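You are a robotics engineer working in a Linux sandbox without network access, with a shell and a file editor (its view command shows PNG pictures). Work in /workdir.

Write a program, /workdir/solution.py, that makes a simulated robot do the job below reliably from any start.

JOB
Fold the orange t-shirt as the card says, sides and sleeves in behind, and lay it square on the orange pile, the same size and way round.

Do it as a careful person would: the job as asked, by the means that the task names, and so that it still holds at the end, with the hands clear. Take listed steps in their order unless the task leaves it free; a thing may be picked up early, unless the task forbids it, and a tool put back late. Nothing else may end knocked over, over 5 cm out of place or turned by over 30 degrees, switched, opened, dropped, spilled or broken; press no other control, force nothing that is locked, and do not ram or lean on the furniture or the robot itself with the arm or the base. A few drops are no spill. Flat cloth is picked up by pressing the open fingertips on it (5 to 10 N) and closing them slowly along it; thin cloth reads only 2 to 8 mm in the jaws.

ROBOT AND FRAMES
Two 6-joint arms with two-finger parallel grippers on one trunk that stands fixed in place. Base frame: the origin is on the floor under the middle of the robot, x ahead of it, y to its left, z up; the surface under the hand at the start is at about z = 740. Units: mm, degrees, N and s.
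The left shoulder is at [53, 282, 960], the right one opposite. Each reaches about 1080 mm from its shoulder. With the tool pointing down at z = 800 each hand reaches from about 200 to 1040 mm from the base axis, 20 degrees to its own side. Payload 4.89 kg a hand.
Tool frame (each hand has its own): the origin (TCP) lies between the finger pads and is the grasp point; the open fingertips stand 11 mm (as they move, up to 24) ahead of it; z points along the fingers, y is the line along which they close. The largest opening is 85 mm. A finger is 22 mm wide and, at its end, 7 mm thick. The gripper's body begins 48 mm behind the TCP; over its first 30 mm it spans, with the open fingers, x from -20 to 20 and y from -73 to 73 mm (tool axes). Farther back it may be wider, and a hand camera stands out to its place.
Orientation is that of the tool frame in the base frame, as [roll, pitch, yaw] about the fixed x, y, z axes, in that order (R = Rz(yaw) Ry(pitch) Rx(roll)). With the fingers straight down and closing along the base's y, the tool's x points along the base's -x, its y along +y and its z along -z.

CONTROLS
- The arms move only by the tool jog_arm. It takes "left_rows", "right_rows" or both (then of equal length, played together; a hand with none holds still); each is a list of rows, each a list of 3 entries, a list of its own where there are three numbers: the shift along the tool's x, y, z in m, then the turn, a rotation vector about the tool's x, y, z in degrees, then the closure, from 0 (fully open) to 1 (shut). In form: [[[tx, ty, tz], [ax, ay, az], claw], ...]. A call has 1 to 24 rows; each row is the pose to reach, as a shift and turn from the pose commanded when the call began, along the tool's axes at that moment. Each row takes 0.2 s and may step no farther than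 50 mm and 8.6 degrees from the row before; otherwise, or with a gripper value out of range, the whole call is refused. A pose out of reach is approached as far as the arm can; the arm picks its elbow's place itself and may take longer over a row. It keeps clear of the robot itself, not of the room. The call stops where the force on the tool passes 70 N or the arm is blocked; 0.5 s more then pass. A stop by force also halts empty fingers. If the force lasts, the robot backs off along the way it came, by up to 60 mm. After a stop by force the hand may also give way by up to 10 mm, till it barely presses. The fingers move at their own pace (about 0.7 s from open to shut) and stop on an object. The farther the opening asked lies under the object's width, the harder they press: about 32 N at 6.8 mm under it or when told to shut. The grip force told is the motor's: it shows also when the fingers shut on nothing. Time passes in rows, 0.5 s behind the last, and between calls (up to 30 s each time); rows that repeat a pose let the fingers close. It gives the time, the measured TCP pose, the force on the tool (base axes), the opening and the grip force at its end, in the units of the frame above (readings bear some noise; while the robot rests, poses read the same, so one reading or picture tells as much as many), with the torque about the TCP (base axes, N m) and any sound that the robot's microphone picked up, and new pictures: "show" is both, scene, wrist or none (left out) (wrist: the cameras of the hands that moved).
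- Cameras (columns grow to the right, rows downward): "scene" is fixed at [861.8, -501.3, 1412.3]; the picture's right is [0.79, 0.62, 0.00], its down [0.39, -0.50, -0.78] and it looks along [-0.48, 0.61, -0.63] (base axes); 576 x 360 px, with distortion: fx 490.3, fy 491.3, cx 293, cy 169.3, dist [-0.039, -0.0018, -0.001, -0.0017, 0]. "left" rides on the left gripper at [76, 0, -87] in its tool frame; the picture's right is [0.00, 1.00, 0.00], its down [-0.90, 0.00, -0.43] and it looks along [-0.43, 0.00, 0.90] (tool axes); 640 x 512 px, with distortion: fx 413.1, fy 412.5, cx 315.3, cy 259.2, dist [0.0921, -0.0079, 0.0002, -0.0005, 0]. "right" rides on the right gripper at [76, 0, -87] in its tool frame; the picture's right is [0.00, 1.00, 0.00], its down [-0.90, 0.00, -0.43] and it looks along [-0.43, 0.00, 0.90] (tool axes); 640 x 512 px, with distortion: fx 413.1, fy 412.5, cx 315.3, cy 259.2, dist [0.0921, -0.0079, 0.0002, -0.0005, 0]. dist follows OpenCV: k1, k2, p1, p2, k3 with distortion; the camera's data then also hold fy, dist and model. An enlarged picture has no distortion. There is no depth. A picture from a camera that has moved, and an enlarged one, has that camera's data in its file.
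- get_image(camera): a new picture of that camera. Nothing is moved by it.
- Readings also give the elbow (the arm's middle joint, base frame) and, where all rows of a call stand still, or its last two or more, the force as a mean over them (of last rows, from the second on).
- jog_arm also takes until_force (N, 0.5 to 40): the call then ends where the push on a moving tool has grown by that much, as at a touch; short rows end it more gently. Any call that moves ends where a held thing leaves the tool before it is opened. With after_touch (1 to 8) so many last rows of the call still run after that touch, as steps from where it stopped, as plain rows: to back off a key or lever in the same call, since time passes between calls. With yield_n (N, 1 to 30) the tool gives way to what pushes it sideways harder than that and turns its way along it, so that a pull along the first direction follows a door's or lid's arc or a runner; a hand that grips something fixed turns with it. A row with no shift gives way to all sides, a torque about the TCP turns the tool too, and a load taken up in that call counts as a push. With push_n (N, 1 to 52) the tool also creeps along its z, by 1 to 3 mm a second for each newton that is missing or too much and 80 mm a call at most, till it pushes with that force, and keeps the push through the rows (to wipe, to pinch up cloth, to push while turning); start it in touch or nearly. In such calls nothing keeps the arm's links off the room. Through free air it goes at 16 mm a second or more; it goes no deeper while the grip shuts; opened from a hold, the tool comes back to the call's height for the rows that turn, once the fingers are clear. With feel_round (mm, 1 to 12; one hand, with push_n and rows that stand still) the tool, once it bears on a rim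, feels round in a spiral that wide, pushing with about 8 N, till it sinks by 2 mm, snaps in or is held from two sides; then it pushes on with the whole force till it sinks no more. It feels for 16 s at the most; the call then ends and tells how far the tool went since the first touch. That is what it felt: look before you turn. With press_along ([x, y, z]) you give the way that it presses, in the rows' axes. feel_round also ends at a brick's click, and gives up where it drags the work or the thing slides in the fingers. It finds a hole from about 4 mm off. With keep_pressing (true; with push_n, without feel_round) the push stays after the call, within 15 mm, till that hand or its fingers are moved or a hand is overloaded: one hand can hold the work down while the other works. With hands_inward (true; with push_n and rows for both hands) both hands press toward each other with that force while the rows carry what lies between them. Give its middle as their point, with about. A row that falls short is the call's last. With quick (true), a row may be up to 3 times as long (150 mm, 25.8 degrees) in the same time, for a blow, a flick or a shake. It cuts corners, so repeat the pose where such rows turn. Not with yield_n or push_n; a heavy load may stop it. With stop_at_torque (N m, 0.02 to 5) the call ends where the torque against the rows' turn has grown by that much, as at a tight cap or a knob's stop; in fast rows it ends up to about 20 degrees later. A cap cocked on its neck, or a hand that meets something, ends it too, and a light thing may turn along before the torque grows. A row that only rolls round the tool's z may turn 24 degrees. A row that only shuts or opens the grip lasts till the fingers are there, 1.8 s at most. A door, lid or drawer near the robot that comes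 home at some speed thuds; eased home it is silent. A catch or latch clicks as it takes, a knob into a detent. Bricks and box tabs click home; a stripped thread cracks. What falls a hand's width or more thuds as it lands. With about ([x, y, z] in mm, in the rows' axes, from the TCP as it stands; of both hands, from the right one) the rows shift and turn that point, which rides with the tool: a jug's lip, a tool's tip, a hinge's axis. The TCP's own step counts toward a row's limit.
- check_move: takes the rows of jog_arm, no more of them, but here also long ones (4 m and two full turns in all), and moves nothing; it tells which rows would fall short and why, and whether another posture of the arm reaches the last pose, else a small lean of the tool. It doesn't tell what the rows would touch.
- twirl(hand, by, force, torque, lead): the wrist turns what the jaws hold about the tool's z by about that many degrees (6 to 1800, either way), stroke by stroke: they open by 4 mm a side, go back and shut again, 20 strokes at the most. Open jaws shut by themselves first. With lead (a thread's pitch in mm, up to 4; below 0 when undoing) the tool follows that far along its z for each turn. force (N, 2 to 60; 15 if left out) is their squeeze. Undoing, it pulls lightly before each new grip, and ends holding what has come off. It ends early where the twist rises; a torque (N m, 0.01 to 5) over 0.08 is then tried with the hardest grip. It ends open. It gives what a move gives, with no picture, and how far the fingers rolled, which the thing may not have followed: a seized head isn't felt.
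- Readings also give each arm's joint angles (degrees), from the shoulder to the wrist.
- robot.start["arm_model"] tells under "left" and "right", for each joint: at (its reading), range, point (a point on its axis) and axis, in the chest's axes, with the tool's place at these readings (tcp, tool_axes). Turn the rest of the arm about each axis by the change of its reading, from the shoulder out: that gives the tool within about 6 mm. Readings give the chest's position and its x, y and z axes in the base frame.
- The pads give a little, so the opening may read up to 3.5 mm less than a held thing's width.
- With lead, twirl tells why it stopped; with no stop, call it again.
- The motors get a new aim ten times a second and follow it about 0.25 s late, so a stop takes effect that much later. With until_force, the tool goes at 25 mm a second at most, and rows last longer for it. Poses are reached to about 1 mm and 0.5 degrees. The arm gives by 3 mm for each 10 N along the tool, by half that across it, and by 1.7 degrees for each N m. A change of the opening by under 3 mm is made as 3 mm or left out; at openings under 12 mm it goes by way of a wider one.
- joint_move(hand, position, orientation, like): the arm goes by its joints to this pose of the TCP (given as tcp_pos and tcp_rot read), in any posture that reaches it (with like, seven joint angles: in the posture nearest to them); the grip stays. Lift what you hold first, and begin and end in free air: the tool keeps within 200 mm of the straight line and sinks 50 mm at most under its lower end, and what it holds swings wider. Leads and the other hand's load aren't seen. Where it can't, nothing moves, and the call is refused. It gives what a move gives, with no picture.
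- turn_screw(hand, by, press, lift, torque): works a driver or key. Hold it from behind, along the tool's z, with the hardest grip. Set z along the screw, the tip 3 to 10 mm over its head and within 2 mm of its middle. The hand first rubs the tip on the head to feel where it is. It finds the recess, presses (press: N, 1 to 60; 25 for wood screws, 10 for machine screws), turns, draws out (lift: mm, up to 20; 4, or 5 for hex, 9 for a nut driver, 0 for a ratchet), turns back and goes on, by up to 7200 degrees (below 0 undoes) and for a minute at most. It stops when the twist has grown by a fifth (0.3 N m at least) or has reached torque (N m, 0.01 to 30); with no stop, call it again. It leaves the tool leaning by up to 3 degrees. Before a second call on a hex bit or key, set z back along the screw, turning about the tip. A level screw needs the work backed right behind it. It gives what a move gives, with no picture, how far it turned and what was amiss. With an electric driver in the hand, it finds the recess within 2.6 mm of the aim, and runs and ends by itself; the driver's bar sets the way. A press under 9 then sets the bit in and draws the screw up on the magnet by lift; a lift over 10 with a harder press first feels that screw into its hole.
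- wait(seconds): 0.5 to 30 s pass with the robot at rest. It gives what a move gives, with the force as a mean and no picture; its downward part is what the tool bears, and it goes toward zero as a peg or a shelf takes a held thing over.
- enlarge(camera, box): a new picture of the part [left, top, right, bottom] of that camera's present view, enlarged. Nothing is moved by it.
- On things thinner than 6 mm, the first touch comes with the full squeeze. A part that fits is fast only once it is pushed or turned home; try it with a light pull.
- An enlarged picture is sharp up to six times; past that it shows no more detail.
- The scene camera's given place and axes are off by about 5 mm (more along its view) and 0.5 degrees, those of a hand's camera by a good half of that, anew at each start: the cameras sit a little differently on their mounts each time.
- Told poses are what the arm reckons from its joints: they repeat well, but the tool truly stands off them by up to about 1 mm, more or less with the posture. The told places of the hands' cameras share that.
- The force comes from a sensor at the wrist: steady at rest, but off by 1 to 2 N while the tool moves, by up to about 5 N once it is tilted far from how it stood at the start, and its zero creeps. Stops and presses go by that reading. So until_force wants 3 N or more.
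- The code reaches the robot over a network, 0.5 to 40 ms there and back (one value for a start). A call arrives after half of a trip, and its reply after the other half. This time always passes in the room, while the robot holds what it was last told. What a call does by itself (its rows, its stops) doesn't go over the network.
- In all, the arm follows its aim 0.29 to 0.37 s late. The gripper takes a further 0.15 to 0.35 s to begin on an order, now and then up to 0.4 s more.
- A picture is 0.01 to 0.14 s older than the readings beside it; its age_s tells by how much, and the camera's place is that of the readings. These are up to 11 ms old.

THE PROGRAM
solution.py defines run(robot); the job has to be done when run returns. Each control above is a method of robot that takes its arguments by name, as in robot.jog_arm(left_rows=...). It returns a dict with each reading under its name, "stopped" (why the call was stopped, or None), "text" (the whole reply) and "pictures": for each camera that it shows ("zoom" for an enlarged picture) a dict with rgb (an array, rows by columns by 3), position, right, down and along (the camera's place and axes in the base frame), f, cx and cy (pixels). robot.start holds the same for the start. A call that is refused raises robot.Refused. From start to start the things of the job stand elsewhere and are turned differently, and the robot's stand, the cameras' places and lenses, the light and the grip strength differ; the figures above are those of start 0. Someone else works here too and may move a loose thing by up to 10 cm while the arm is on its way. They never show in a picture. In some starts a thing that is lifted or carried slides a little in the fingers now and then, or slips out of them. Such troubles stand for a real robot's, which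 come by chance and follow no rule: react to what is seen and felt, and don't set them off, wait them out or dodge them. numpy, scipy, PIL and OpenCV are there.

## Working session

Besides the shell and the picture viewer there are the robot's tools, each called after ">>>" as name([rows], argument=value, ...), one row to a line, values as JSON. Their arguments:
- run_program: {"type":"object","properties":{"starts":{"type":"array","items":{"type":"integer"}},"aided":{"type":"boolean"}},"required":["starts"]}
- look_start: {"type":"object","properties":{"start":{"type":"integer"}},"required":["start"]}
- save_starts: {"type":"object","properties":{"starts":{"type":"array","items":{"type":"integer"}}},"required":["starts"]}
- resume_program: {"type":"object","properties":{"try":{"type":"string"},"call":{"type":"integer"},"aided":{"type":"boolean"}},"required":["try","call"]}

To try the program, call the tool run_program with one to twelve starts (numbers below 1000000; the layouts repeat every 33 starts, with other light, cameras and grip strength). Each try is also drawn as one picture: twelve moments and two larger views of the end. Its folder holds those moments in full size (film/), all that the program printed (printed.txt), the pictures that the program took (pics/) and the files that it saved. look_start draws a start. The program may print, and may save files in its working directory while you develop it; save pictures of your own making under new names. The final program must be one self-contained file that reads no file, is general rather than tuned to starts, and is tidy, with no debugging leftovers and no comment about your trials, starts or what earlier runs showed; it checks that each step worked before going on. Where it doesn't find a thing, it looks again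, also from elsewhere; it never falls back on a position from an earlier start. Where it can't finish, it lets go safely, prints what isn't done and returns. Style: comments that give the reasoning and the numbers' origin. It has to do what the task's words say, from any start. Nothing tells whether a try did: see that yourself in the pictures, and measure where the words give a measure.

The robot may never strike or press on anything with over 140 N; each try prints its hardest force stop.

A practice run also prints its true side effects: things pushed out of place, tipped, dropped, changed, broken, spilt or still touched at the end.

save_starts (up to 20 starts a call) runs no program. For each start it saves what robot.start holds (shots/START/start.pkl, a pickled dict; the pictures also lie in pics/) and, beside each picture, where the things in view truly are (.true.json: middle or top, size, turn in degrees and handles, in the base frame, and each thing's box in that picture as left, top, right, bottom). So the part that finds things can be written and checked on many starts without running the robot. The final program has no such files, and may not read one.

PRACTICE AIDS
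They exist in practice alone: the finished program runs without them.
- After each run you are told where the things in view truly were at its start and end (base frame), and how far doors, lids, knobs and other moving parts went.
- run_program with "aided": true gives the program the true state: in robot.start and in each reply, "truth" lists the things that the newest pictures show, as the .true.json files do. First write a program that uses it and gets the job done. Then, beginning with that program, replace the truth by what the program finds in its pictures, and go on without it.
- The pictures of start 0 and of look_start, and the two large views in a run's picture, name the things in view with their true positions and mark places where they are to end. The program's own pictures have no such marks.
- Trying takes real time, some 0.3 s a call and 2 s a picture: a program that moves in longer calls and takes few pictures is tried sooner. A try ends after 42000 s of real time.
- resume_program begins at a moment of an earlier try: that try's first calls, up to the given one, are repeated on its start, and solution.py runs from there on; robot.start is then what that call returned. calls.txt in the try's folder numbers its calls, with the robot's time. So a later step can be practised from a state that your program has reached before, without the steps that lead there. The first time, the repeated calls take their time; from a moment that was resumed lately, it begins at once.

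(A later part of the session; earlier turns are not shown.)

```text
truly, at the end (base frame, mm): orange t-shirt middle [698.0, -501.0, 815.0], its own corners (two of the hem, then the upper outer ends) [[768.0, -419.0, 811.0], [792.0, -490.0, 810.0], [721.0, -430.0, 819.0], [769.0, -524.0, 820.0]], the middle of its top edge [795.0, -444.0, 804.0], 27% lying open; folded orange t-shirt middle [700.0, -499.0, 792.0], turned -60.0 degrees; folded orange t-shirt middle [702.0, -496.0, 771.0], turned -59.0 degrees; folded orange t-shirt middle [700.0, -503.0, 750.0], turned -61.0 degrees
  pinched t 50.5 call 20 l: w 3.2 g 20.5 F [-2.9, 0.0, 6.8] r: w 6.8 g 4.0 F [-2.0, 0.4, 7.2]
   holds t 55.2 call 21 l: w 3.2 g 20.6 F [0.2, -0.5, -0.1] r: w 4.0 g 21.0 F [-1.4, 0.6, 0.5]
      mismatch 0.00 refit 
      mismatch 0.39 refit 
SEEN folded packet [612.7 -21. ] 3.2 t 59.5 call 23 edges  [3,3,2,2,0] [1,1,1,2,5] [-4,0,0,0,0]
      seen truth own [[207, 1, 5], [195, 36, 10], [119, -60, 11], [126, 69, 10]] neck [204, -4, 2] corners [[201, -85, 4], [198, 87, 6], [-2, 78, 18], [9, -85, 18]] top 35.0
   packet [612.4 -21. ] 3.2 length 214.7
      packet truth own [[207, 1, 5], [195, 36, 10], [119, -60, 11], [127, 69, 10]] neck [205, -4, 2] corners [[201, -85, 4], [198, 87, 6], [-2, 78, 18], [9, -85, 18]] top 35.0
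      mismatch 0.00 refit [-0.4  4.1  2.8]
   pinched t 69.9 call 27 l: w 7.6 g 14.7 F [-2.4, 0.9, 7.7] r: w 85.3 g 0.1 F [0.3, 0.5, 0.3]
   holds t 79.0 call 29 l: w 5.0 g 21.0 F [0.1, 0.4, 2.4] r: w 85.3 g 0.1 F [0.1, 0.1, -0.5]
      mismatch 0.00 refit 
SEEN folded packet [714.8  34.3] 189.1 t 83.1 call 31 edges  [1,2,2,1,-1] [0,1,0,0,1] [-1,0,2,4,2]
      seen truth own [[207, 2, 4], [195, 32, 7], [127, -61, 11], [133, 69, 10]] neck [211, -3, 2] corners [[3, 77, 11], [12, -82, 17], [210, -85, 6], [201, 88, 4]] top 38.0
   packet [716.3  34.5] 189.1 length 223.4
      packet truth own [[208, 2, 4], [197, 32, 7], [128, -61, 11], [135, 69, 10]] neck [212, -3, 2] corners [[4, 77, 11], [14, -82, 17], [211, -85, 6], [203, 88, 4]] top 38.0
      print True [ 703.3 -498.    27.4] err [ 0.3 -0.2  0.4]
   shoved 50 t 93.2 call 36 l: w 85.3 g 0.1 F [0.1, -0.3, 0.1] r: w 85.3 g 0.0 F [-0.3, 1.0, 1.0]
      print True [ 676.9 -457.    31.5] err [1.3 0.4 0.5]
      mismatch 0.01 refit [4.1 1.8 2.4]
   pinched t 104.6 call 40 l: w 6.8 g 17.8 F [2.8, -0.1, 10.1] r: w 7.9 g 19.1 F [1.5, 2.2, 9.9]
      print True [ 676.  -453.8   31.5] err [2.2 3.6 0.5]
      print False [ 678.7 -474.     0. ] err [ -6.  -15.1 -31. ]
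   holds t 118.3 call 45 l: w 5.8 g 15.4 F [-0.2, 1.5, 1.5] r: w 6.8 g 16.8 F [2.1, 0.9, 1.2]
      print True [ 690.  -450.8   29.2] err [15.7 -1.  -1.8]
The shirt is folded; it lies 3 mm along and -1 mm across from the middle of the pile, turned by -2 degrees.
   shoved -50.0 t 130.7 call 51 l: w 85.3 g 0.0 F [-0.1, 0.2, -0.1] r: w 85.3 g 0.0 F [0.9, -0.8, -2.2]
      END truth own [[99, 35, 71], [84, -38, 70], [53, 49, 79], [47, -56, 80]] neck [110, 0, 64] corners [[95, -99, 67], [107, 91, 79], [-104, 70, 80], [-107, -81, 84]] top 95.0

start 139: the program ran to its end; ended at 139 s after 55 calls; force stops 0; side effects: none; picture: runs/045_start139/film.png
truly, at the start (base frame, mm): orange t-shirt middle [619.0, -32.0, 742.0], its own corners (two of the hem, then the upper outer ends) [[346.0, -114.0, 742.0], [454.0, 201.0, 742.0], [810.0, 169.0, 743.0], [645.0, -308.0, 743.0]], the middle of its top edge [811.0, -98.0, 742.0], 100% lying open; folded orange t-shirt middle [613.0, -468.0, 792.0], turned -66.0 degrees; folded orange t-shirt middle [616.0, -466.0, 771.0], turned -65.0 degrees; folded orange t-shirt middle [614.0, -472.0, 750.0], turned -68.0 degrees
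truly, at the end (base frame, mm): orange t-shirt middle [603.0, -472.0, 815.0], its own corners (two of the hem, then the upper outer ends) [[678.0, -395.0, 806.0], [689.0, -477.0, 818.0], [614.0, -398.0, 818.0], [667.0, -515.0, 815.0]], the middle of its top edge [709.0, -423.0, 804.0], 27% lying open; folded orange t-shirt middle [613.0, -468.0, 792.0], turned -66.0 degrees; folded orange t-shirt middle [616.0, -466.0, 771.0], turned -65.0 degrees; folded orange t-shirt middle [614.0, -472.0, 750.0], turned -68.0 degrees
 11], [430, -83, 3]] top 28.0
      mismatch 0.00 refit [ 1.9 -0.6 -0.1]
   pinched t 66.7 call 26 l: w 3.1 g 30.4 F [-0.9, 0.8, 7.3] r: w 3.1 g 35.6 F [-1.9, 1.0, 6.6]
   holds t 71.5 call 27 l: w 3.1 g 29.8 F [-0.4, 0.5, -1.2] r: w 3.1 g 35.7 F [-0.7, 0.8, -0.9]
      mismatch 0.00 refit 
      mismatch 0.63 refit 
SEEN folded packet [625.9   7.5] -21.3 t 76.0 call 29 edges  [4,2,0,-1,-1] [-1,0,0,1,2] [-1,-2,0,0,-2]
      seen truth own [[207, -4, 5], [207, 26, 5], [123, -70, 10], [130, 68, 10]] neck [206, 0, 2] corners [[203, 83, 3], [5, 82, 20], [2, -81, 19], [210, -76, 18]] top 36.0
   packet [626.6   7.2] -21.3 length 212.0
      packet truth own [[206, -4, 5], [206, 26, 5], [122, -70, 10], [129, 68, 10]] neck [205, 0, 2] corners [[202, 83, 3], [4, 82, 20], [1, -81, 19], [209, -76, 18]] top 36.0
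      mismatch 0.01 refit [2.  0.6 0.5]
   pinched t 86.6 call 33 l: w 5.3 g 35.7 F [-0.4, 0.1, 7.2] r: w 84.8 g 0.0 F [-0.1, 0.3, -0.1]
   holds t 96.0 call 35 l: w 4.5 g 36.0 F [-1.0, 3.1, 0.3] r: w 84.8 g 0.2 F [0.2, 0.0, 0.2]
      mismatch 0.00 refit 
SEEN folded packet [680.9  38.1] 186.0 t 100.2 call 37 edges  [1,-1,-2,-2,-1] [-2,-1,-1,0,0] [1,2,6,4,0]
      seen truth own [[204, -2, 4], [204, 29, 4], [128, -70, 9], [132, 69, 11]] neck [209, 2, 2] corners [[5, 81, 13], [3, -79, 13], [208, -80, 5], [204, 84, 4]] top 36.0
   packet [682.4  38.2] 186.0 length 223.4
      packet truth own [[205, -2, 4], [206, 29, 4], [130, -70, 9], [133, 69, 11]] neck [211, 2, 2] corners [[7, 81, 13], [4, -79, 13], [209, -80, 5], [205, 84, 4]] top 36.0
      print True [ 611.2 -467.4   24.2] err [-1.4  1.2  0.2]
      mismatch 0.01 refit [0.2 1.2 1.3]
   pinched t 111.2 call 41 l: w 6.7 g 22.5 F [2.7, 1.7, 8.9] r: w 7.3 g 22.5 F [1.6, -0.5, 8.6]
      print True [ 613.9 -461.8   24.6] err [3.4 5.3 0.6]
      print False [ 611.9 -476.8    0. ] err [ -4.6  -7.6 -24. ]
   !! left hand would fall short: row 10, 11, 12 (row 10: the arm would meet the other arm; short by 12.0 mm and 3.0 degrees; another posture of the arm reaches the last pose)
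   holds t 124.9 call 47 l: w 6.4 g 20.5 F [1.6, -0.9, 1.4] r: w 6.7 g 21.3 F [1.1, 1.0, 0.4]
      print True [ 621.7 -464.4   22.5] err [ 9.4 -0.2 -1.5]
The shirt is folded; it lies -0 mm along and -1 mm across from the middle of the pile, turned by -2 degrees.
      END truth own [[89, 40, 66], [66, -39, 78], [29, 64, 78], [30, -65, 75]] neck [106, 2, 64] corners [[105, -79, 70], [96, 92, 68], [-104, 83, 84], [-109, -81, 84]] top 92.0

start 141: the program ran to its end; ended at 122 s after 48 calls; force stops 0; side effects: none; picture: runs/045_start141/film.png
truly, at the start (base frame, mm): orange t-shirt middle [722.0, -81.0, 742.0], its own corners (two of the hem, then the upper outer ends) [[486.0, -241.0, 742.0], [496.0, 92.0, 742.0], [844.0, 167.0, 743.0], [829.0, -337.0, 743.0]], the middle of its top edge [925.0, -87.0, 742.0], 100% lying open; folded orange t-shirt middle [595.0, -422.0, 792.0], turned -81.0 degrees; folded orange t-shirt middle [601.0, -411.0, 771.0], turned -80.0 degrees; folded orange t-shirt middle [597.0, -418.0, 750.0], turned -82.0 degrees
truly, at the end (base frame, mm): orange t-shirt middle [588.0, -423.0, 817.0], its own corners (two of the hem, then the upper outer ends) [[669.0, -383.0, 816.0], [668.0, -430.0, 816.0], [621.0, -366.0, 830.0], [633.0, -471.0, 813.0]], the middle of its top edge [694.0, -399.0, 804.0], 26% lying open; folded orange t-shirt middle [595.0, -422.0, 792.0], turned -81.0 degrees; folded orange t-shirt middle [601.0, -411.0, 771.0], turned -80.0 degrees; folded orange t-shirt middle [597.0, -418.0, 750.0], turned -82.0 degrees
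dges  [5,3,2,3,2] [2,2,3,5,7] [-2,-2,-2,-2,-2]
      seen truth own [[7, -3, 10], [10, 30, 13], [341, -53, 16], [355, 62, 11]] neck [432, -4, 2] corners [[426, 87, 9], [3, 80, 6], [1, -82, 11], [423, -90, 11]] top 27.0
      mismatch 0.00 refit [ 2.5  1.7 -0.7]
   pinched t 50.8 call 20 l: w 3.1 g 37.9 F [-1.6, 0.9, 6.5] r: w 3.6 g 38.0 F [-3.0, 0.3, 7.9]
   holds t 55.5 call 21 l: w 3.1 g 37.5 F [0.1, 0.1, 1.4] r: w 3.6 g 38.7 F [-0.2, 0.7, 0.2]
      mismatch 0.00 refit 
      mismatch 0.65 refit 
SEEN folded packet [719.8 -78.4] -1.4 t 59.9 call 23 edges  [6,4,4,3,2] [2,2,2,3,2] [-1,-1,0,0,-2]
      seen truth own [[208, -4, 2], [205, 15, 8], [110, -53, 12], [125, 63, 9]] neck [200, -4, 2] corners [[194, 87, 6], [3, 82, 14], [2, -84, 7], [213, -71, 12]] top 35.0
   packet [720.6 -78.5] -1.4 length 211.8
      packet truth own [[208, -4, 2], [204, 15, 8], [110, -53, 12], [124, 63, 9]] neck [200, -4, 2] corners [[193, 87, 6], [2, 82, 14], [1, -84, 7], [212, -71, 12]] top 35.0
      mismatch 0.00 refit [-2.4 -3.3 -0. ]
   pinched t 71.0 call 27 l: w 4.4 g 38.9 F [-2.9, 0.9, 6.6] r: w 85.3 g 0.0 F [-0.7, -0.3, -0.4]
   holds t 80.2 call 29 l: w 4.0 g 39.1 F [-0.2, 0.5, -0.8] r: w 85.3 g 0.1 F [-0.7, -0.5, -0.2]
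      mismatch 0.00 refit 
SEEN folded packet [824.9  31.1] 186.7 t 84.4 call 31 edges  [2,2,2,2,0] [2,2,2,2,0] [-2,0,2,1,0]
      seen truth own [[213, -1, 4], [211, 18, 8], [119, -52, 11], [132, 65, 10]] neck [208, 0, 2] corners [[8, 81, 21], [8, -77, 6], [205, -82, 5], [199, 91, 5]] top 35.0
   packet [825.4  31.2] 186.7 length 219.0
      packet truth own [[214, -1, 4], [212, 18, 8], [119, -52, 11], [133, 65, 10]] neck [209, 0, 2] corners [[9, 81, 21], [8, -77, 6], [205, -82, 5], [199, 91, 5]] top 35.0
      print True [ 595.7 -422.3    9.9] err [ 0.7 -0.4  0.9]
      mismatch 0.02 refit [1.9 6.2 2.6]
   pinched t 95.4 call 35 l: w 6.3 g 20.8 F [3.0, 1.1, 9.5] r: w 7.6 g 24.1 F [2.4, 1.1, 9.0]
      print True [ 598.7 -415.5    9.8] err [4.7 5.8 0.8]
      print False [ 596.  -412.2    0. ] err [ 2.5  9.5 -9. ]
   holds t 108.5 call 40 l: w 5.2 g 38.8 F [1.3, 0.6, 2.0] r: w 6.7 g 21.0 F [-0.1, -0.5, 0.6]
      print True [ 608.4 -420.9    8.9] err [13.4 -1.  -0.1]
The shirt is folded; it lies 2 mm along and -1 mm across from the middle of the pile, turned by -1 degrees.
      END truth own [[79, 27, 76], [71, -19, 76], [34, 51, 90], [30, -54, 73]] neck [101, 7, 64] corners [[103, -84, 71], [93, 96, 73], [-105, 78, 77], [-103, -83, 79]] top 100.0

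start 142: the program ran to its end; ended at 127 s after 48 calls; force stops 0; side effects: none; picture: runs/045_start142/film.png
truly, at the start (base frame, mm): orange t-shirt middle [561.0, 45.0, 742.0], its own corners (two of the hem, then the upper outer ends) [[292.0, -49.0, 742.0], [386.0, 270.0, 742.0], [741.0, 255.0, 743.0], [600.0, -229.0, 743.0]], the middle of its top edge [755.0, -12.0, 742.0], 100% lying open; folded orange t-shirt middle [494.0, -372.0, 792.0], turned -100.0 degrees; folded orange t-shirt middle [500.0, -374.0, 771.0], turned -99.0 degrees; folded orange t-shirt middle [493.0, -380.0, 750.0], turned -101.0 degrees
truly, at the end (base frame, mm): orange t-shirt middle [486.0, -369.0, 816.0], its own corners (two of the hem, then the upper outer ends) [[580.0, -347.0, 818.0], [569.0, -411.0, 815.0], [531.0, -317.0, 823.0], [520.0, -436.0, 816.0]], the middle of its top edge [597.0, -380.0, 804.0], 26% lying open; folded orange t-shirt middle [494.0, -372.0, 792.0], turned -100.0 degrees; folded orange t-shirt middle [500.0, -374.0, 771.0], turned -99.0 degrees; folded orange t-shirt middle [493.0, -380.0, 750.0], turned -101.0 degrees
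dges  [2,1,0,0,1] [0,0,2,2,1] [0,-2,-2,-2,-3]
      seen truth own [[9, 5, 21], [14, 8, 10], [346, -56, 16], [353, 62, 16]] neck [431, -2, 2] corners [[426, 86, 10], [3, 76, 13], [-1, -72, 13], [428, -84, 4]] top 29.0
      mismatch 0.00 refit [ 0.  -2.8 -0.9]
   pinched t 53.7 call 20 l: w 3.2 g 30.5 F [-3.1, 1.1, 6.9] r: w 4.4 g 4.9 F [-2.6, 0.5, 6.4]
   holds t 58.5 call 21 l: w 3.2 g 30.4 F [0.7, 0.9, -0.2] r: w 4.0 g 4.1 F [0.2, -1.1, 0.9]
      mismatch 0.00 refit 
      mismatch 0.65 refit 
SEEN folded packet [554.2  51.9] -17.0 t 63.2 call 23 edges  [2,2,1,1,0] [1,1,0,2,4] [-3,-1,0,1,0]
      seen truth own [[206, -1, 5], [198, 26, 4], [118, -57, 12], [124, 64, 14]] neck [202, -2, 2] corners [[196, 88, 8], [2, 81, 7], [7, -82, 24], [195, -88, 11]] top 38.0
   packet [554.7  51.8] -17.0 length 211.2
      packet truth own [[205, -1, 5], [197, 26, 4], [117, -57, 12], [124, 64, 14]] neck [202, -2, 2] corners [[195, 88, 8], [2, 81, 7], [7, -82, 24], [194, -88, 11]] top 38.0
      mismatch 0.01 refit [-0.1  3.1  1.3]
   pinched t 73.7 call 27 l: w 6.4 g 21.1 F [-3.6, 0.9, 6.0] r: w 85.2 g 0.0 F [0.2, 0.7, 0.4]
   holds t 83.6 call 29 l: w 4.8 g 30.5 F [1.8, 1.4, 1.0] r: w 85.2 g 0.0 F [0.0, 0.5, 0.4]
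      mismatch 0.00 refit 
SEEN folded packet [684.5 -18.7] 173.6 t 88.1 call 31 edges  [1,0,0,0,0] [0,1,0,0,1] [1,-1,2,1,0]
      seen truth own [[207, 4, 4], [202, 24, 4], [126, -59, 11], [131, 62, 13]] neck [210, -1, 2] corners [[8, -79, 20], [208, -83, 5], [200, 89, 5], [10, 80, 25]] top 34.0
   packet [685.2 -18.8] 173.6 length 221.9
      packet truth own [[208, 4, 4], [203, 24, 4], [127, -59, 11], [132, 62, 13]] neck [211, -1, 2] corners [[9, -79, 20], [209, -83, 5], [201, 89, 5], [10, 80, 25]] top 34.0
      print True [ 494.3 -372.4   -9.1] err [ 0.4 -0.3  0.9]
      mismatch 0.01 refit [ 4.1 -0.2  0.2]
   pinched t 99.1 call 35 l: w 7.2 g 22.8 F [5.1, -2.5, 10.6] r: w 7.6 g 23.0 F [3.3, -0.5, 9.0]
      print True [ 496.4 -369.8   -8.8] err [1.9 2.6 1.2]
      print False [ 501.1 -340.2    0. ] err [ 1.5 32.5 10. ]
   holds t 112.4 call 40 l: w 6.4 g 20.3 F [1.0, -1.7, 1.3] r: w 7.2 g 20.8 F [1.1, 0.8, 1.2]
      print True [ 505.8 -371.6   -8.7] err [11.6  2.4  1.3]
The shirt is folded; it lies 0 mm along and 2 mm across from the middle of the pile, turned by 0 degrees.
      END truth own [[80, 40, 78], [81, -25, 75], [27, 61, 83], [37, -59, 76]] neck [103, 10, 64] corners [[95, 99, 75], [-103, 79, 84], [-108, -83, 79], [100, -81, 69]] top 95.0

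start 143: the program ran to its end; ended at 133 s after 49 calls; force stops 0; side effects: none; picture: runs/045_start143/film.png
truly, at the start (base frame, mm): orange t-shirt middle [628.0, 122.0, 742.0], its own corners (two of the hem, then the upper outer ends) [[419.0, -72.0, 742.0], [378.0, 258.0, 742.0], [711.0, 386.0, 743.0], [773.0, -115.0, 743.0]], the middle of its top edge [829.0, 147.0, 742.0], 100% lying open; folded orange t-shirt middle [624.0, -365.0, 792.0], turned -103.0 degrees; folded orange t-shirt middle [630.0, -367.0, 771.0], turned -102.0 degrees; folded orange t-shirt middle [623.0, -370.0, 750.0], turned -104.0 degrees
truly, at the end (base frame, mm): orange t-shirt middle [615.0, -363.0, 815.0], its own corners (two of the hem, then the upper outer ends) [[720.0, -350.0, 805.0], [693.0, -432.0, 807.0], [672.0, -313.0, 825.0], [639.0, -420.0, 824.0]], the middle of its top edge [725.0, -392.0, 804.0], 27% lying open; folded orange t-shirt middle [624.0, -365.0, 792.0], turned -103.0 degrees; folded orange t-shirt middle [630.0, -367.0, 771.0], turned -102.0 degrees; folded orange t-shirt middle [623.0, -370.0, 750.0], turned -104.0 degrees
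 folded [396.5  94.4] 6.9 t 44.1 call 17 edges  [6,1,1,0,0] [0,-1,1,2,2] [-1,-2,-2,-3,-4]
      seen truth own [[12, 0, 8], [6, 20, 17], [351, -70, 10], [355, 63, 12]] neck [432, 2, 2] corners [[424, -87, 9], [430, 84, 6], [4, 80, 13], [0, -76, 11]] top 25.0
      mismatch 0.00 refit [ 1.  -3.1 -1.6]
   pinched t 52.4 call 20 l: w 3.6 g 24.5 F [-2.2, 0.3, 6.2] r: w 3.6 g 25.4 F [-2.6, -0.6, 8.1]
   holds t 57.1 call 21 l: w 3.2 g 25.0 F [-0.2, 0.3, 0.8] r: w 3.6 g 25.0 F [-0.6, -0.1, 0.1]
      mismatch 0.00 refit 
      mismatch 0.62 refit 
SEEN folded packet [623.3 120.7] 7.3 t 61.8 call 23 edges  [3,1,0,0,-1] [0,0,0,2,4] [-2,-2,-2,0,0]
      seen truth own [[206, -3, 5], [207, 17, 4], [126, -70, 9], [132, 63, 9]] neck [206, 1, 2] corners [[198, -88, 8], [205, 83, 3], [1, 83, 16], [1, -81, 17]] top 35.0
   packet [624.8 120.9] 7.3 length 213.1
      packet truth own [[204, -3, 5], [205, 17, 4], [124, -70, 9], [130, 63, 9]] neck [205, 1, 2] corners [[197, -88, 8], [203, 83, 3], [0, 83, 16], [0, -81, 17]] top 35.0
      mismatch 0.00 refit [0.1 3.1 1.5]
   pinched t 72.9 call 27 l: w 7.1 g 12.5 F [-3.2, -0.7, 6.9] r: w 85.2 g 0.1 F [0.3, -0.3, -0.3]
   holds t 89.2 call 30 l: w 4.4 g 24.9 F [0.2, 0.8, 0.8] r: w 85.2 g 0.1 F [0.1, -0.4, -0.1]
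      mismatch 0.00 refit 
SEEN folded packet [714.9  40.8] 166.5 t 93.6 call 32 edges  [2,0,-1,-1,0] [-1,0,0,-1,0] [0,2,6,4,0]
      seen truth own [[205, -3, 4], [208, 15, 4], [131, -73, 9], [134, 63, 10]] neck [211, 2, 2] corners [[5, -76, 16], [206, -87, 12], [204, 84, 3], [3, 83, 6]] top 37.0
   packet [716.6  40.4] 166.5 length 223.2
      packet truth own [[207, -3, 4], [210, 15, 4], [133, -73, 9], [136, 63, 10]] neck [213, 2, 2] corners [[7, -76, 16], [208, -87, 12], [206, 84, 3], [4, 83, 6]] top 37.0
      print True [ 624.3 -365.4  -12.4] err [ 0.4 -0.3  0.6]
      mismatch 0.03 refit [2.2 0.1 2. ]
   pinched t 104.8 call 36 l: w 7.1 g 15.4 F [3.3, -0.2, 8.8] r: w 8.3 g 24.7 F [2.4, -0.2, 8.9]
      print True [ 628.6 -358.5  -12.4] err [3.  7.4 0.6]
      print False None 
   holds t 118.8 call 41 l: w 6.0 g 13.2 F [0.2, 0.6, 0.0] r: w 7.7 g 24.1 F [2.4, 0.6, 1.6]
      print True [ 633.7 -371.2  -15. ] err [10.9 -3.8 -2. ]
The shirt is folded; it lies -1 mm along and -3 mm across from the middle of the pile, turned by -3 degrees.
      END truth own [[90, 36, 65], [82, -50, 67], [35, 61, 85], [27, -50, 84]] neck [104, -4, 64] corners [[101, 89, 66], [-106, 75, 71], [-108, -82, 85], [100, -85, 69]] top 95.0

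start 144: the program ran to its end; ended at 122 s after 48 calls; force stops 0; side effects: none; picture: runs/045_start144/film.png
truly, at the start (base frame, mm): orange t-shirt middle [640.0, 34.0, 742.0], its own corners (two of the hem, then the upper outer ends) [[440.0, -170.0, 742.0], [384.0, 159.0, 742.0], [710.0, 302.0, 743.0], [796.0, -195.0, 743.0]], the middle of its top edge [840.0, 68.0, 742.0], 100% lying open; folded orange t-shirt middle [581.0, -365.0, 792.0], turned -90.0 degrees; folded orange t-shirt middle [588.0, -360.0, 771.0], turned -89.0 degrees; folded orange t-shirt middle [581.0, -368.0, 750.0], turned -92.0 degrees
truly, at the end (base frame, mm): orange t-shirt middle [573.0, -364.0, 816.0], its own corners (two of the hem, then the upper outer ends) [[663.0, -337.0, 814.0], [650.0, -401.0, 817.0], [618.0, -300.0, 822.0], [627.0, -417.0, 824.0]], the middle of its top edge [687.0, -368.0, 804.0], 26% lying open; folded orange t-shirt middle [581.0, -365.0, 792.0], turned -90.0 degrees; folded orange t-shirt middle [588.0, -360.0, 771.0], turned -89.0 degrees; folded orange t-shirt middle [581.0, -368.0, 750.0], turned -92.0 degrees
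,2] [0,-1,-2,-3,-4]
      seen truth own [[8, -4, 13], [13, 18, 14], [350, -71, 10], [353, 64, 15]] neck [432, 1, 2] corners [[429, -81, 3], [430, 83, 6], [5, 84, 10], [1, -75, 10]] top 29.0
      mismatch 0.00 refit [ 0.6 -5.7 -1.8]
   pinched t 52.2 call 20 l: w 3.3 g 43.9 F [-1.8, 0.8, 7.1] r: w 3.3 g 42.5 F [-1.7, -0.4, 7.5]
   holds t 56.8 call 21 l: w 3.3 g 43.9 F [-0.3, -0.7, 0.8] r: w 2.9 g 42.1 F [-0.3, 0.2, 0.5]
      mismatch 0.00 refit 
      mismatch 0.40 refit 
SEEN folded packet [632.6  30.1] 10.4 t 61.2 call 23 edges  [4,0,0,-1,-2] [-1,-1,0,2,2] [-1,-1,-1,0,-1]
      seen truth own [[207, -3, 5], [204, 28, 4], [123, -71, 9], [131, 64, 10]] neck [207, 1, 2] corners [[202, -82, 3], [205, 82, 3], [4, 86, 18], [3, -80, 19]] top 36.0
   packet [633.4  30.2] 10.4 length 212.7
      packet truth own [[207, -3, 5], [203, 28, 4], [122, -71, 9], [130, 64, 10]] neck [206, 1, 2] corners [[201, -82, 3], [204, 82, 3], [3, 86, 18], [2, -80, 19]] top 36.0
      mismatch 0.00 refit [ 1.1  2.1 -0.3]
   pinched t 72.0 call 27 l: w 6.8 g 22.6 F [-1.4, -0.9, 6.9] r: w 85.1 g 0.1 F [-0.1, 0.2, -0.2]
   holds t 81.3 call 29 l: w 4.4 g 43.9 F [-0.1, 1.5, 2.6] r: w 85.1 g 0.0 F [-0.2, 0.1, 0.3]
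      mismatch 0.00 refit 
SEEN folded packet [718.2   2.2] 180.7 t 85.5 call 31 edges  [0,-2,-1,-2,-1] [-2,-1,0,-1,-2] [1,2,6,4,0]
      seen truth own [[203, -3, 4], [202, 29, 9], [129, -73, 10], [131, 65, 12]] neck [210, 1, 2] corners [[2, 81, 9], [2, -77, 12], [208, -81, 5], [204, 82, 3]] top 36.0
   packet [720.7   2.2] 180.7 length 224.2
      packet truth own [[206, -3, 4], [204, 29, 9], [132, -73, 10], [133, 65, 12]] neck [213, 1, 2] corners [[5, 81, 9], [5, -77, 12], [211, -81, 5], [207, 82, 3]] top 36.0
      print True [ 578.1 -365.    -0. ] err [-2.9 -0.  -0. ]
      mismatch 0.02 refit [ 0.9 -1.2  0.3]
   pinched t 96.0 call 35 l: w 5.5 g 31.0 F [2.7, -0.1, 10.1] r: w 6.4 g 28.4 F [2.8, -0.7, 9.2]
      print True [ 5.831e+02 -3.608e+02  2.000e-01] err [2.1 4.2 0.2]
      print False [ 582.2 -348.4    0. ] err [ 1.2 16.6  0. ]
   holds t 108.6 call 40 l: w 5.3 g 28.5 F [0.1, -0.6, -0.4] r: w 5.9 g 27.1 F [0.8, 0.4, 0.3]
      print True [ 591.8 -370.1   -3.3] err [10.8 -5.1 -3.3]
The shirt is folded; it lies 3 mm along and -4 mm across from the middle of the pile, turned by -3 degrees.
      END truth own [[82, 28, 74], [69, -36, 77], [37, 65, 82], [46, -52, 84]] neck [106, -3, 64] corners [[102, -85, 68], [95, 96, 66], [-103, 79, 85], [-101, -82, 87]] top 97.0

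start 146: the program ran to its end; ended at 126 s after 48 calls; force stops 0; side effects: none; picture: runs/045_start146/film.png
truly, at the start (base frame, mm): orange t-shirt middle [655.0, 32.0, 742.0], its own corners (two of the hem, then the upper outer ends) [[386.0, -62.0, 742.0], [480.0, 258.0, 742.0], [837.0, 241.0, 743.0], [693.0, -242.0, 743.0]], the middle of its top edge [849.0, -25.0, 742.0], 100% lying open; folded orange t-shirt middle [509.0, -365.0, 792.0], turned -97.0 degrees; folded orange t-shirt middle [515.0, -365.0, 771.0], turned -95.0 degrees
truly, at the end (base frame, mm): orange t-shirt middle [501.0, -364.0, 816.0], its own corners (two of the hem, then the upper outer ends) [[598.0, -346.0, 807.0], [583.0, -406.0, 811.0], [549.0, -308.0, 823.0], [529.0, -427.0, 827.0]], the middle of its top edge [614.0, -381.0, 804.0], 27% lying open; folded orange t-shirt middle [509.0, -365.0, 792.0], turned -97.0 degrees; folded orange t-shirt middle [515.0, -365.0, 771.0], turned -95.0 degrees; folded orange t-shirt middle [508.0, -372.0, 750.0], turned -98.0 degrees
1,0,0] [1,0,2,4,4] [-1,-2,-3,-3,-3]
      seen truth own [[9, 0, 10], [11, 13, 15], [348, -63, 14], [355, 66, 12]] neck [433, -2, 2] corners [[430, 81, 4], [3, 79, 11], [2, -78, 12], [424, -89, 10]] top 28.0
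      mismatch 0.00 refit [ 1.1 -2.8 -1.1]
   pinched t 53.6 call 20 l: w 3.6 g 39.2 F [0.1, 0.7, 6.6] r: w 3.2 g 35.5 F [-2.8, 0.5, 7.7]
   holds t 58.4 call 21 l: w 3.2 g 38.6 F [-0.5, 0.2, 0.5] r: w 2.8 g 34.7 F [0.8, 0.0, -0.7]
      mismatch 0.01 refit 
      mismatch 0.54 refit 
SEEN folded packet [649.7  36.5] -17.0 t 63.0 call 23 edges  [2,0,1,0,0] [0,1,0,1,4] [-3,-1,0,-1,-2]
      seen truth own [[202, 5, 4], [215, 22, 10], [119, -62, 11], [125, 67, 11]] neck [202, 0, 1] corners [[200, 83, 3], [6, 82, 24], [9, -83, 33], [195, -88, 9]] top 44.0
   packet [650.7  36.2] -17.0 length 211.7
      packet truth own [[201, 5, 4], [214, 22, 10], [118, -62, 11], [124, 67, 11]] neck [201, 0, 1] corners [[199, 83, 3], [5, 82, 24], [8, -83, 33], [194, -88, 9]] top 44.0
      mismatch 0.01 refit [ 0.3 -0.8  0.6]
   pinched t 73.6 call 27 l: w 6.0 g 25.3 F [-1.3, 0.0, 7.9] r: w 85.3 g 0.0 F [0.5, 0.1, -0.4]
   holds t 82.9 call 29 l: w 4.3 g 38.4 F [-1.4, 2.0, -0.8] r: w 85.3 g 0.0 F [0.5, 0.0, -0.2]
      mismatch 0.00 refit 
SEEN folded packet [727.8 -11. ] 171.9 t 87.3 call 31 edges  [1,-1,-1,-1,1] [-1,0,0,0,0] [2,2,5,2,-2]
      seen truth own [[204, 5, 4], [214, 22, 11], [126, -63, 11], [133, 66, 11]] neck [209, 2, 2] corners [[10, -76, 31], [203, -86, 12], [199, 89, 9], [6, 83, 17]] top 41.0
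   packet [729.6 -11.3] 171.9 length 223.7
      packet truth own [[206, 5, 4], [216, 22, 11], [128, -63, 11], [135, 66, 11]] neck [210, 2, 2] corners [[11, -76, 31], [205, -86, 12], [201, 89, 9], [8, 83, 17]] top 41.0
      print True [ 508.5 -363.8   -6. ] err [-0.7  1.1  1. ]
      mismatch 0.03 refit [4.4 1.9 3.8]
   pinched t 98.4 call 35 l: w 6.0 g 32.3 F [2.7, -0.1, 9.1] r: w 6.4 g 25.3 F [4.3, 0.2, 8.6]
      print True [ 511.8 -360.3   -5.8] err [2.2 5.  1.2]
      print False [ 513.  -337.8    0. ] err [ 0.7 27.5  7. ]
   holds t 111.9 call 40 l: w 6.0 g 30.4 F [2.0, -1.6, 1.4] r: w 6.0 g 23.4 F [0.0, 0.2, -0.6]
      print True [ 521.3 -371.6   -8.8] err [13.  -5.1 -1.8]
The shirt is folded; it lies 3 mm along and -6 mm across from the middle of the pile, turned by -3 degrees.
      END truth own [[86, 30, 67], [78, -32, 71], [33, 61, 83], [27, -59, 87]] neck [106, -3, 64] corners [[100, 88, 68], [-107, 79, 83], [-100, -84, 86], [105, -84, 69]] top 96.0

start 147: the program ran to its end; ended at 122 s after 48 calls; force stops 0; side effects: none; picture: runs/045_start147/film.png
truly, at the start (base frame, mm): orange t-shirt middle [585.0, 43.0, 742.0], its own corners (two of the hem, then the upper outer ends) [[381.0, -156.0, 742.0], [331.0, 173.0, 742.0], [661.0, 309.0, 743.0], [736.0, -190.0, 743.0]], the middle of its top edge [786.0, 73.0, 742.0], 100% lying open; folded orange t-shirt middle [557.0, -437.0, 792.0], turned -85.0 degrees; folded orange t-shirt middle [564.0, -427.0, 771.0], turned -84.0 degrees; folded orange t-shirt middle [560.0, -436.0, 750.0], turned -86.0 degrees
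truly, at the end (base frame, mm): orange t-shirt middle [547.0, -437.0, 816.0], its own corners (two of the hem, then the upper outer ends) [[636.0, -405.0, 807.0], [631.0, -450.0, 810.0], [578.0, -380.0, 826.0], [588.0, -490.0, 825.0]], the middle of its top edge [659.0, -423.0, 804.0], 26% lying open; folded orange t-shirt middle [557.0, -437.0, 792.0], turned -85.0 degrees; folded orange t-shirt middle [564.0, -427.0, 771.0], turned -84.0 degrees; folded orange t-shirt middle [560.0, -436.0, 750.0], turned -86.0 degrees
ll 17 edges  [4,2,1,1,1] [1,0,2,4,6] [-2,-2,-2,-2,-2]
      seen truth own [[7, -2, 10], [11, 9, 11], [341, -52, 16], [353, 67, 13]] neck [432, -4, 2] corners [[428, -86, 3], [426, 85, 9], [2, 80, 3], [2, -81, 11]] top 25.0
      mismatch 0.00 refit [ 1.8 -3.3 -0.5]
   pinched t 51.8 call 20 l: w 7.7 g 4.1 F [-2.2, -1.4, 6.8] r: w 6.7 g 3.5 F [-1.7, 1.4, 6.8]
   holds t 56.4 call 21 l: w 3.2 g 25.1 F [-0.4, -1.0, 0.7] r: w 3.5 g 25.0 F [-0.8, -0.1, 1.3]
      mismatch 0.00 refit 
      mismatch 0.62 refit 
SEEN folded packet [577.9  45. ] 8.6 t 60.7 call 23 edges  [4,3,2,1,0] [1,1,2,3,5] [-4,-2,-2,-1,0]
      seen truth own [[208, -1, 5], [209, 13, 2], [114, -54, 12], [127, 67, 10]] neck [204, -4, 2] corners [[201, -85, 3], [198, 87, 7], [-2, 81, 18], [6, -85, 6]] top 36.0
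   packet [579.1  45.2] 8.6 length 210.9
      packet truth own [[207, -1, 5], [208, 13, 2], [113, -54, 12], [125, 67, 10]] neck [203, -4, 2] corners [[199, -85, 3], [197, 87, 7], [-3, 81, 18], [4, -85, 6]] top 36.0
      mismatch 0.01 refit [1.6 1.9 2.3]
   pinched t 71.4 call 27 l: w 6.7 g 16.6 F [-1.6, -1.6, 7.0] r: w 85.1 g 0.0 F [0.7, -0.1, 0.0]
   holds t 80.5 call 29 l: w 4.0 g 25.0 F [-0.5, 0.1, 1.7] r: w 85.1 g 0.0 F [-0.2, 0.3, -0.5]
      mismatch 0.00 refit 
SEEN folded packet [674.1  26. ] 192.3 t 84.7 call 31 edges  [1,1,0,0,0] [0,1,1,0,0] [-1,0,3,2,1]
      seen truth own [[206, 1, 4], [209, 15, 4], [121, -53, 12], [130, 67, 10]] neck [211, 0, 2] corners [[0, 79, 11], [10, -81, 7], [209, -83, 5], [200, 89, 5]] top 35.0
   packet [675.6  26.3] 192.3 length 222.9
      packet truth own [[208, 1, 4], [211, 15, 4], [122, -53, 12], [132, 67, 10]] neck [212, 0, 2] corners [[1, 79, 11], [12, -81, 7], [211, -83, 5], [201, 89, 5]] top 35.0
      print True [ 556.3 -437.3    5.7] err [-0.7 -0.3  0.7]
      mismatch 0.03 refit [3.1 3.4 3.8]
   pinched t 95.7 call 35 l: w 7.7 g 15.8 F [2.8, -0.2, 9.4] r: w 8.3 g 17.6 F [1.7, 0.6, 8.6]
      print True [ 559.1 -432.9    6.8] err [2.4 3.9 1.8]
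      print False [ 556.5 -425.6    0. ] err [ 0.5 11.4 -5. ]
   holds t 109.0 call 40 l: w 7.2 g 15.0 F [1.2, 0.1, 1.9] r: w 7.2 g 14.4 F [1.5, 2.2, -0.6]
      print True [ 568.8 -433.4    4.5] err [12.   2.6 -0.5]
The shirt is folded; it lies 2 mm along and 3 mm across from the middle of the pile, turned by -1 degrees.
      END truth own [[81, 25, 67], [73, -19, 70], [26, 55, 86], [26, -56, 85]] neck [103, 5, 64] corners [[96, -86, 70], [96, 95, 64], [-105, 79, 78], [-105, -80, 83]] top 100.0

start 148: the program ran to its end; ended at 140 s after 54 calls; force stops 0; side effects: none; picture: runs/045_start148/film.png
truly, at the start (base frame, mm): orange t-shirt middle [646.0, -47.0, 742.0], its own corners (two of the hem, then the upper outer ends) [[399.0, -189.0, 742.0], [432.0, 142.0, 742.0], [785.0, 193.0, 743.0], [735.0, -309.0, 743.0]], the middle of its top edge [848.0, -67.0, 742.0], 100% lying open; folded orange t-shirt middle [659.0, -474.0, 792.0], turned -79.0 degrees; folded orange t-shirt middle [665.0, -463.0, 771.0], turned -78.0 degrees; folded orange t-shirt middle [661.0, -470.0, 750.0], turned -80.0 degrees
truly, at the end (base frame, mm): orange t-shirt middle [657.0, -473.0, 817.0], its own corners (two of the hem, then the upper outer ends) [[731.0, -419.0, 810.0], [738.0, -487.0, 818.0], [698.0, -405.0, 828.0], [706.0, -519.0, 816.0]], the middle of its top edge [767.0, -451.0, 804.0], 26% lying open; folded orange t-shirt middle [659.0, -474.0, 792.0], turned -79.0 degrees; folded orange t-shirt middle [665.0, -463.0, 771.0], turned -78.0 degrees; folded orange t-shirt middle [661.0, -470.0, 750.0], turned -80.0 degrees
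2,0,1,0] [0,-2,-2,-2,-1]
      seen truth own [[9, 2, 23], [10, 17, 12], [351, -70, 8], [352, 66, 17]] neck [430, 0, 2] corners [[428, 81, 5], [0, 75, 12], [-1, -72, 6], [428, -82, 4]] top 30.0
      mismatch 0.00 refit [-1.4  2.7 -0.7]
   pinched t 67.8 call 26 l: w 3.3 g 34.0 F [-2.5, -0.1, 7.2] r: w 5.1 g 5.9 F [-2.1, 2.0, 7.0]
   holds t 72.5 call 27 l: w 3.3 g 33.6 F [-0.5, 0.5, -0.2] r: w 3.3 g 33.7 F [-0.4, 0.5, 0.5]
      mismatch 0.00 refit 
      mismatch 0.51 refit 
SEEN folded packet [647.6 -25. ] -6.7 t 77.2 call 29 edges  [2,0,0,-2,-2] [0,-1,-1,0,3] [-4,-2,-1,0,0]
      seen truth own [[203, -11, 4], [197, 20, 5], [121, -70, 8], [124, 68, 13]] neck [201, -1, 1] corners [[198, 81, 3], [0, 82, 21], [5, -81, 24], [197, -84, 4]] top 41.0
   packet [648.6 -25.2] -6.7 length 211.2
      packet truth own [[202, -11, 4], [196, 20, 5], [120, -70, 8], [123, 68, 13]] neck [200, -1, 1] corners [[197, 81, 3], [-1, 82, 21], [4, -81, 24], [196, -84, 4]] top 41.0
      mismatch 0.01 refit [ 0.4  3.6 -0.1]
   pinched t 87.5 call 33 l: w 6.3 g 26.5 F [-2.0, 0.9, 7.1] r: w 84.9 g 0.0 F [-0.1, 0.2, 0.0]
   holds t 96.8 call 35 l: w 5.7 g 23.6 F [-0.1, 1.7, 1.1] r: w 84.9 g 0.0 F [-0.1, 0.0, 0.0]
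      mismatch 0.00 refit 
SEEN folded packet [740.   34.6] 186.1 t 101.0 call 37 edges  [0,-1,-1,-3,-2] [-1,0,-1,-2,-2] [-1,-1,3,2,0]
      seen truth own [[209, -11, 4], [203, 15, 4], [132, -72, 7], [131, 67, 13]] neck [210, -2, 2] corners [[3, 80, 10], [9, -77, 19], [208, -83, 5], [205, 80, 3]] top 36.0
   packet [740.7  34.7] 186.1 length 220.8
      packet truth own [[210, -11, 4], [203, 15, 4], [133, -72, 7], [132, 67, 13]] neck [211, -2, 2] corners [[4, 80, 10], [10, -77, 19], [209, -83, 5], [205, 80, 3]] top 36.0
      print True [ 660.6 -473.9   12.1] err [ 1.6 -0.2  1.1]
      mismatch 0.03 refit [ 4.  -0.3  1.6]
   pinched t 112.1 call 41 l: w 6.3 g 22.9 F [0.5, 2.0, 9.2] r: w 6.0 g 26.4 F [2.4, 0.9, 8.3]
      print True [ 660.9 -470.1   12.6] err [2.6 3.5 1.6]
      print False [ 652.1 -441.2    0. ] err [ -0.6  33.5 -11. ]
   holds t 126.2 call 46 l: w 5.1 g 33.9 F [1.8, -0.2, 3.0] r: w 5.7 g 24.6 F [0.4, 0.9, -0.1]
      print True [ 679.5 -472.7   10.5] err [20.4 -2.6 -0.5]
The shirt is folded; it lies 8 mm along and -3 mm across from the middle of the pile, turned by -2 degrees.
      END truth own [[81, 40, 70], [75, -28, 78], [51, 60, 88], [38, -53, 76]] neck [110, 2, 64] corners [[107, -89, 70], [107, 92, 73], [-104, 67, 84], [-96, -81, 90]] top 96.0
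```

```bash
cd /workdir && python3 dev/stereo.py 045; grep -l -i "trouble\|Not done" runs/045*/printed.txt; grep -h "room " runs/045*/printed.txt | tr '\n' ' '
```

```text
045_start133 z u -114..109 v -89..93 out L6 R5 fill 0.91 median 87 p90 89 max 91
045_start135 z u -113..111 v -89..94 out L8 R4 fill 0.90 median 88 p90 93 max 97
045_start136 z u -110..110 v -86..101 out L9 R3 fill 0.90 median 89 p90 93 max 96
045_start138 z u -108..112 v -97..92 out L6 R9 fill 0.89 median 84 p90 89 max 92
045_start139 z u -114..107 v -86..96 out L8 R4 fill 0.90 median 87 p90 90 max 92
045_start141 z u -108..109 v -91..93 out L7 R3 fill 0.90 median 88 p90 96 max 99
045_start142 z u -112..110 v -87..98 out L10 R4 fill 0.89 median 88 p90 93 max 95
045_start143 z u -114..110 v -100..94 out L5 R13 fill 0.87 median 89 p90 94 max 96
045_start144 z u -115..106 v -90..96 out L10 R7 fill 0.89 median 87 p90 94 max 97
045_start146 z u -112..107 v -89..93 out L7 R5 fill 0.91 median 86 p90 93 max 96
045_start147 z u -112..106 v -90..94 out L6 R7 fill 0.89 median 91 p90 99 max 101
045_start148 z u -106..114 v -90..96 out L10 R4 fill 0.90 median 90 p90 94 max 96
   room 0.0    room 0.0    room 0.0    room 0.0    room 45.0    room 0.0    room 0.0    room 0.0    room 0.0    room 0.0    room 0.0    room 0.0    room 30.0    room 0.0 
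```

View /workdir/dev/v.png

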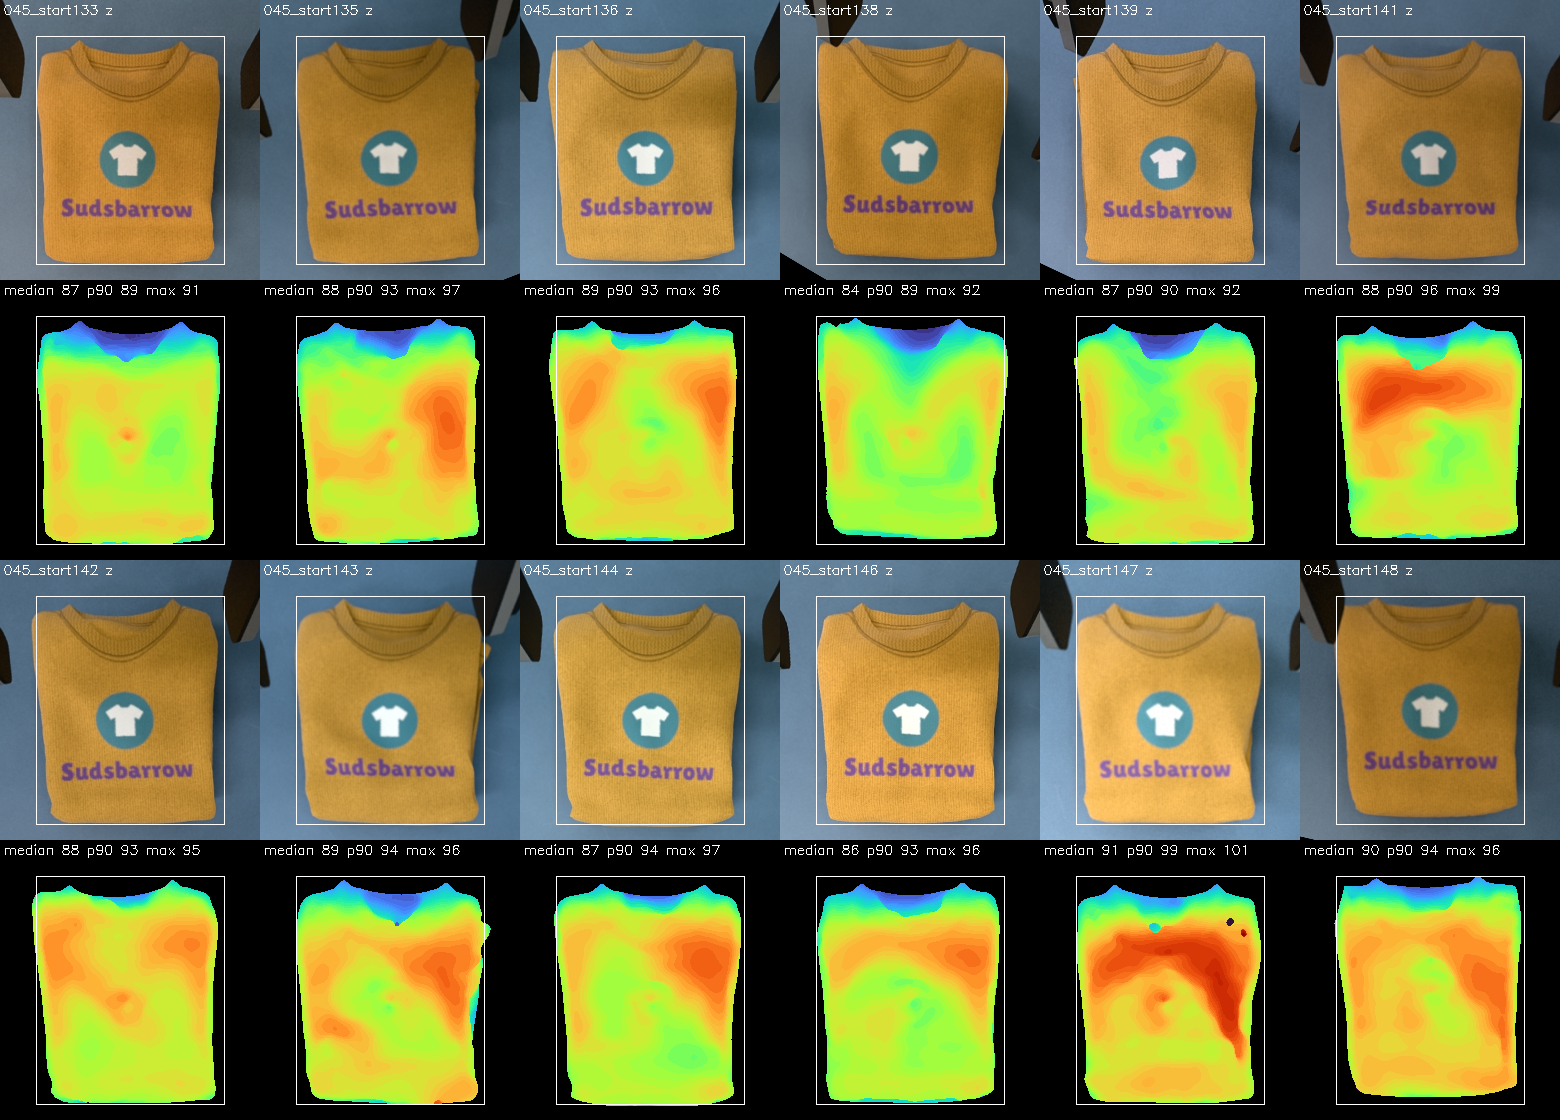

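```bash
cd /workdir && ls dev && cat dev/r.py dev/resume.py && tail -12 runs/045_start147/calls.txt; grep -il "pat\b\|press" dev/*.py
```

```text
a.png
base.py
build.py
cal.py
card.py
chk.py
clear.py
ed.py
end.py
exp.py
fallback_044.py
layouts.py
log.py
need.py
offline.py
onlyinspect.py
pilecal.py
purple.py
r.py
resume.py
room.py
sheet.py
sheet0.png
sheet1.png
sheet2.png
sheet3.png
sheet4.png
sheet5.png
stereo.py
survey.py
tips.py
top.py
tvis.py
v.png
vis.py
RESUME = {}
def _resume_survey(self):
    self.pile = Frame(RESUME['pile'][:2], RESUME['pile'][2]); self.nearest = RESUME['nearest']
    self.stage = STAGES[RESUME['stage']]; self.shirt = Frame(RESUME['shirt'][:2], RESUME['shirt'][2]); _S['calls'] = RESUME['call']
    self.arms.camera_offset = dict(zip(HANDS, np.array(RESUME.get('offsets', np.zeros((2, 3))), float)))
    self.recognise([(self.stage, self.shirt)], [self.arms.view(h) for h in HANDS])
Job.survey = _resume_survey
37 102.2 s jog_arm
38 105.1 s jog_arm
39 105.1 s check_move
40 109.0 s jog_arm
41 111.2 s jog_arm
42 113.4 s jog_arm
43 114.8 s jog_arm
44 116.0 s jog_arm
45 117.3 s jog_arm
46 118.8 s jog_arm
47 120.0 s jog_arm
48 122.1 s jog_arm
dev/vis.py
```

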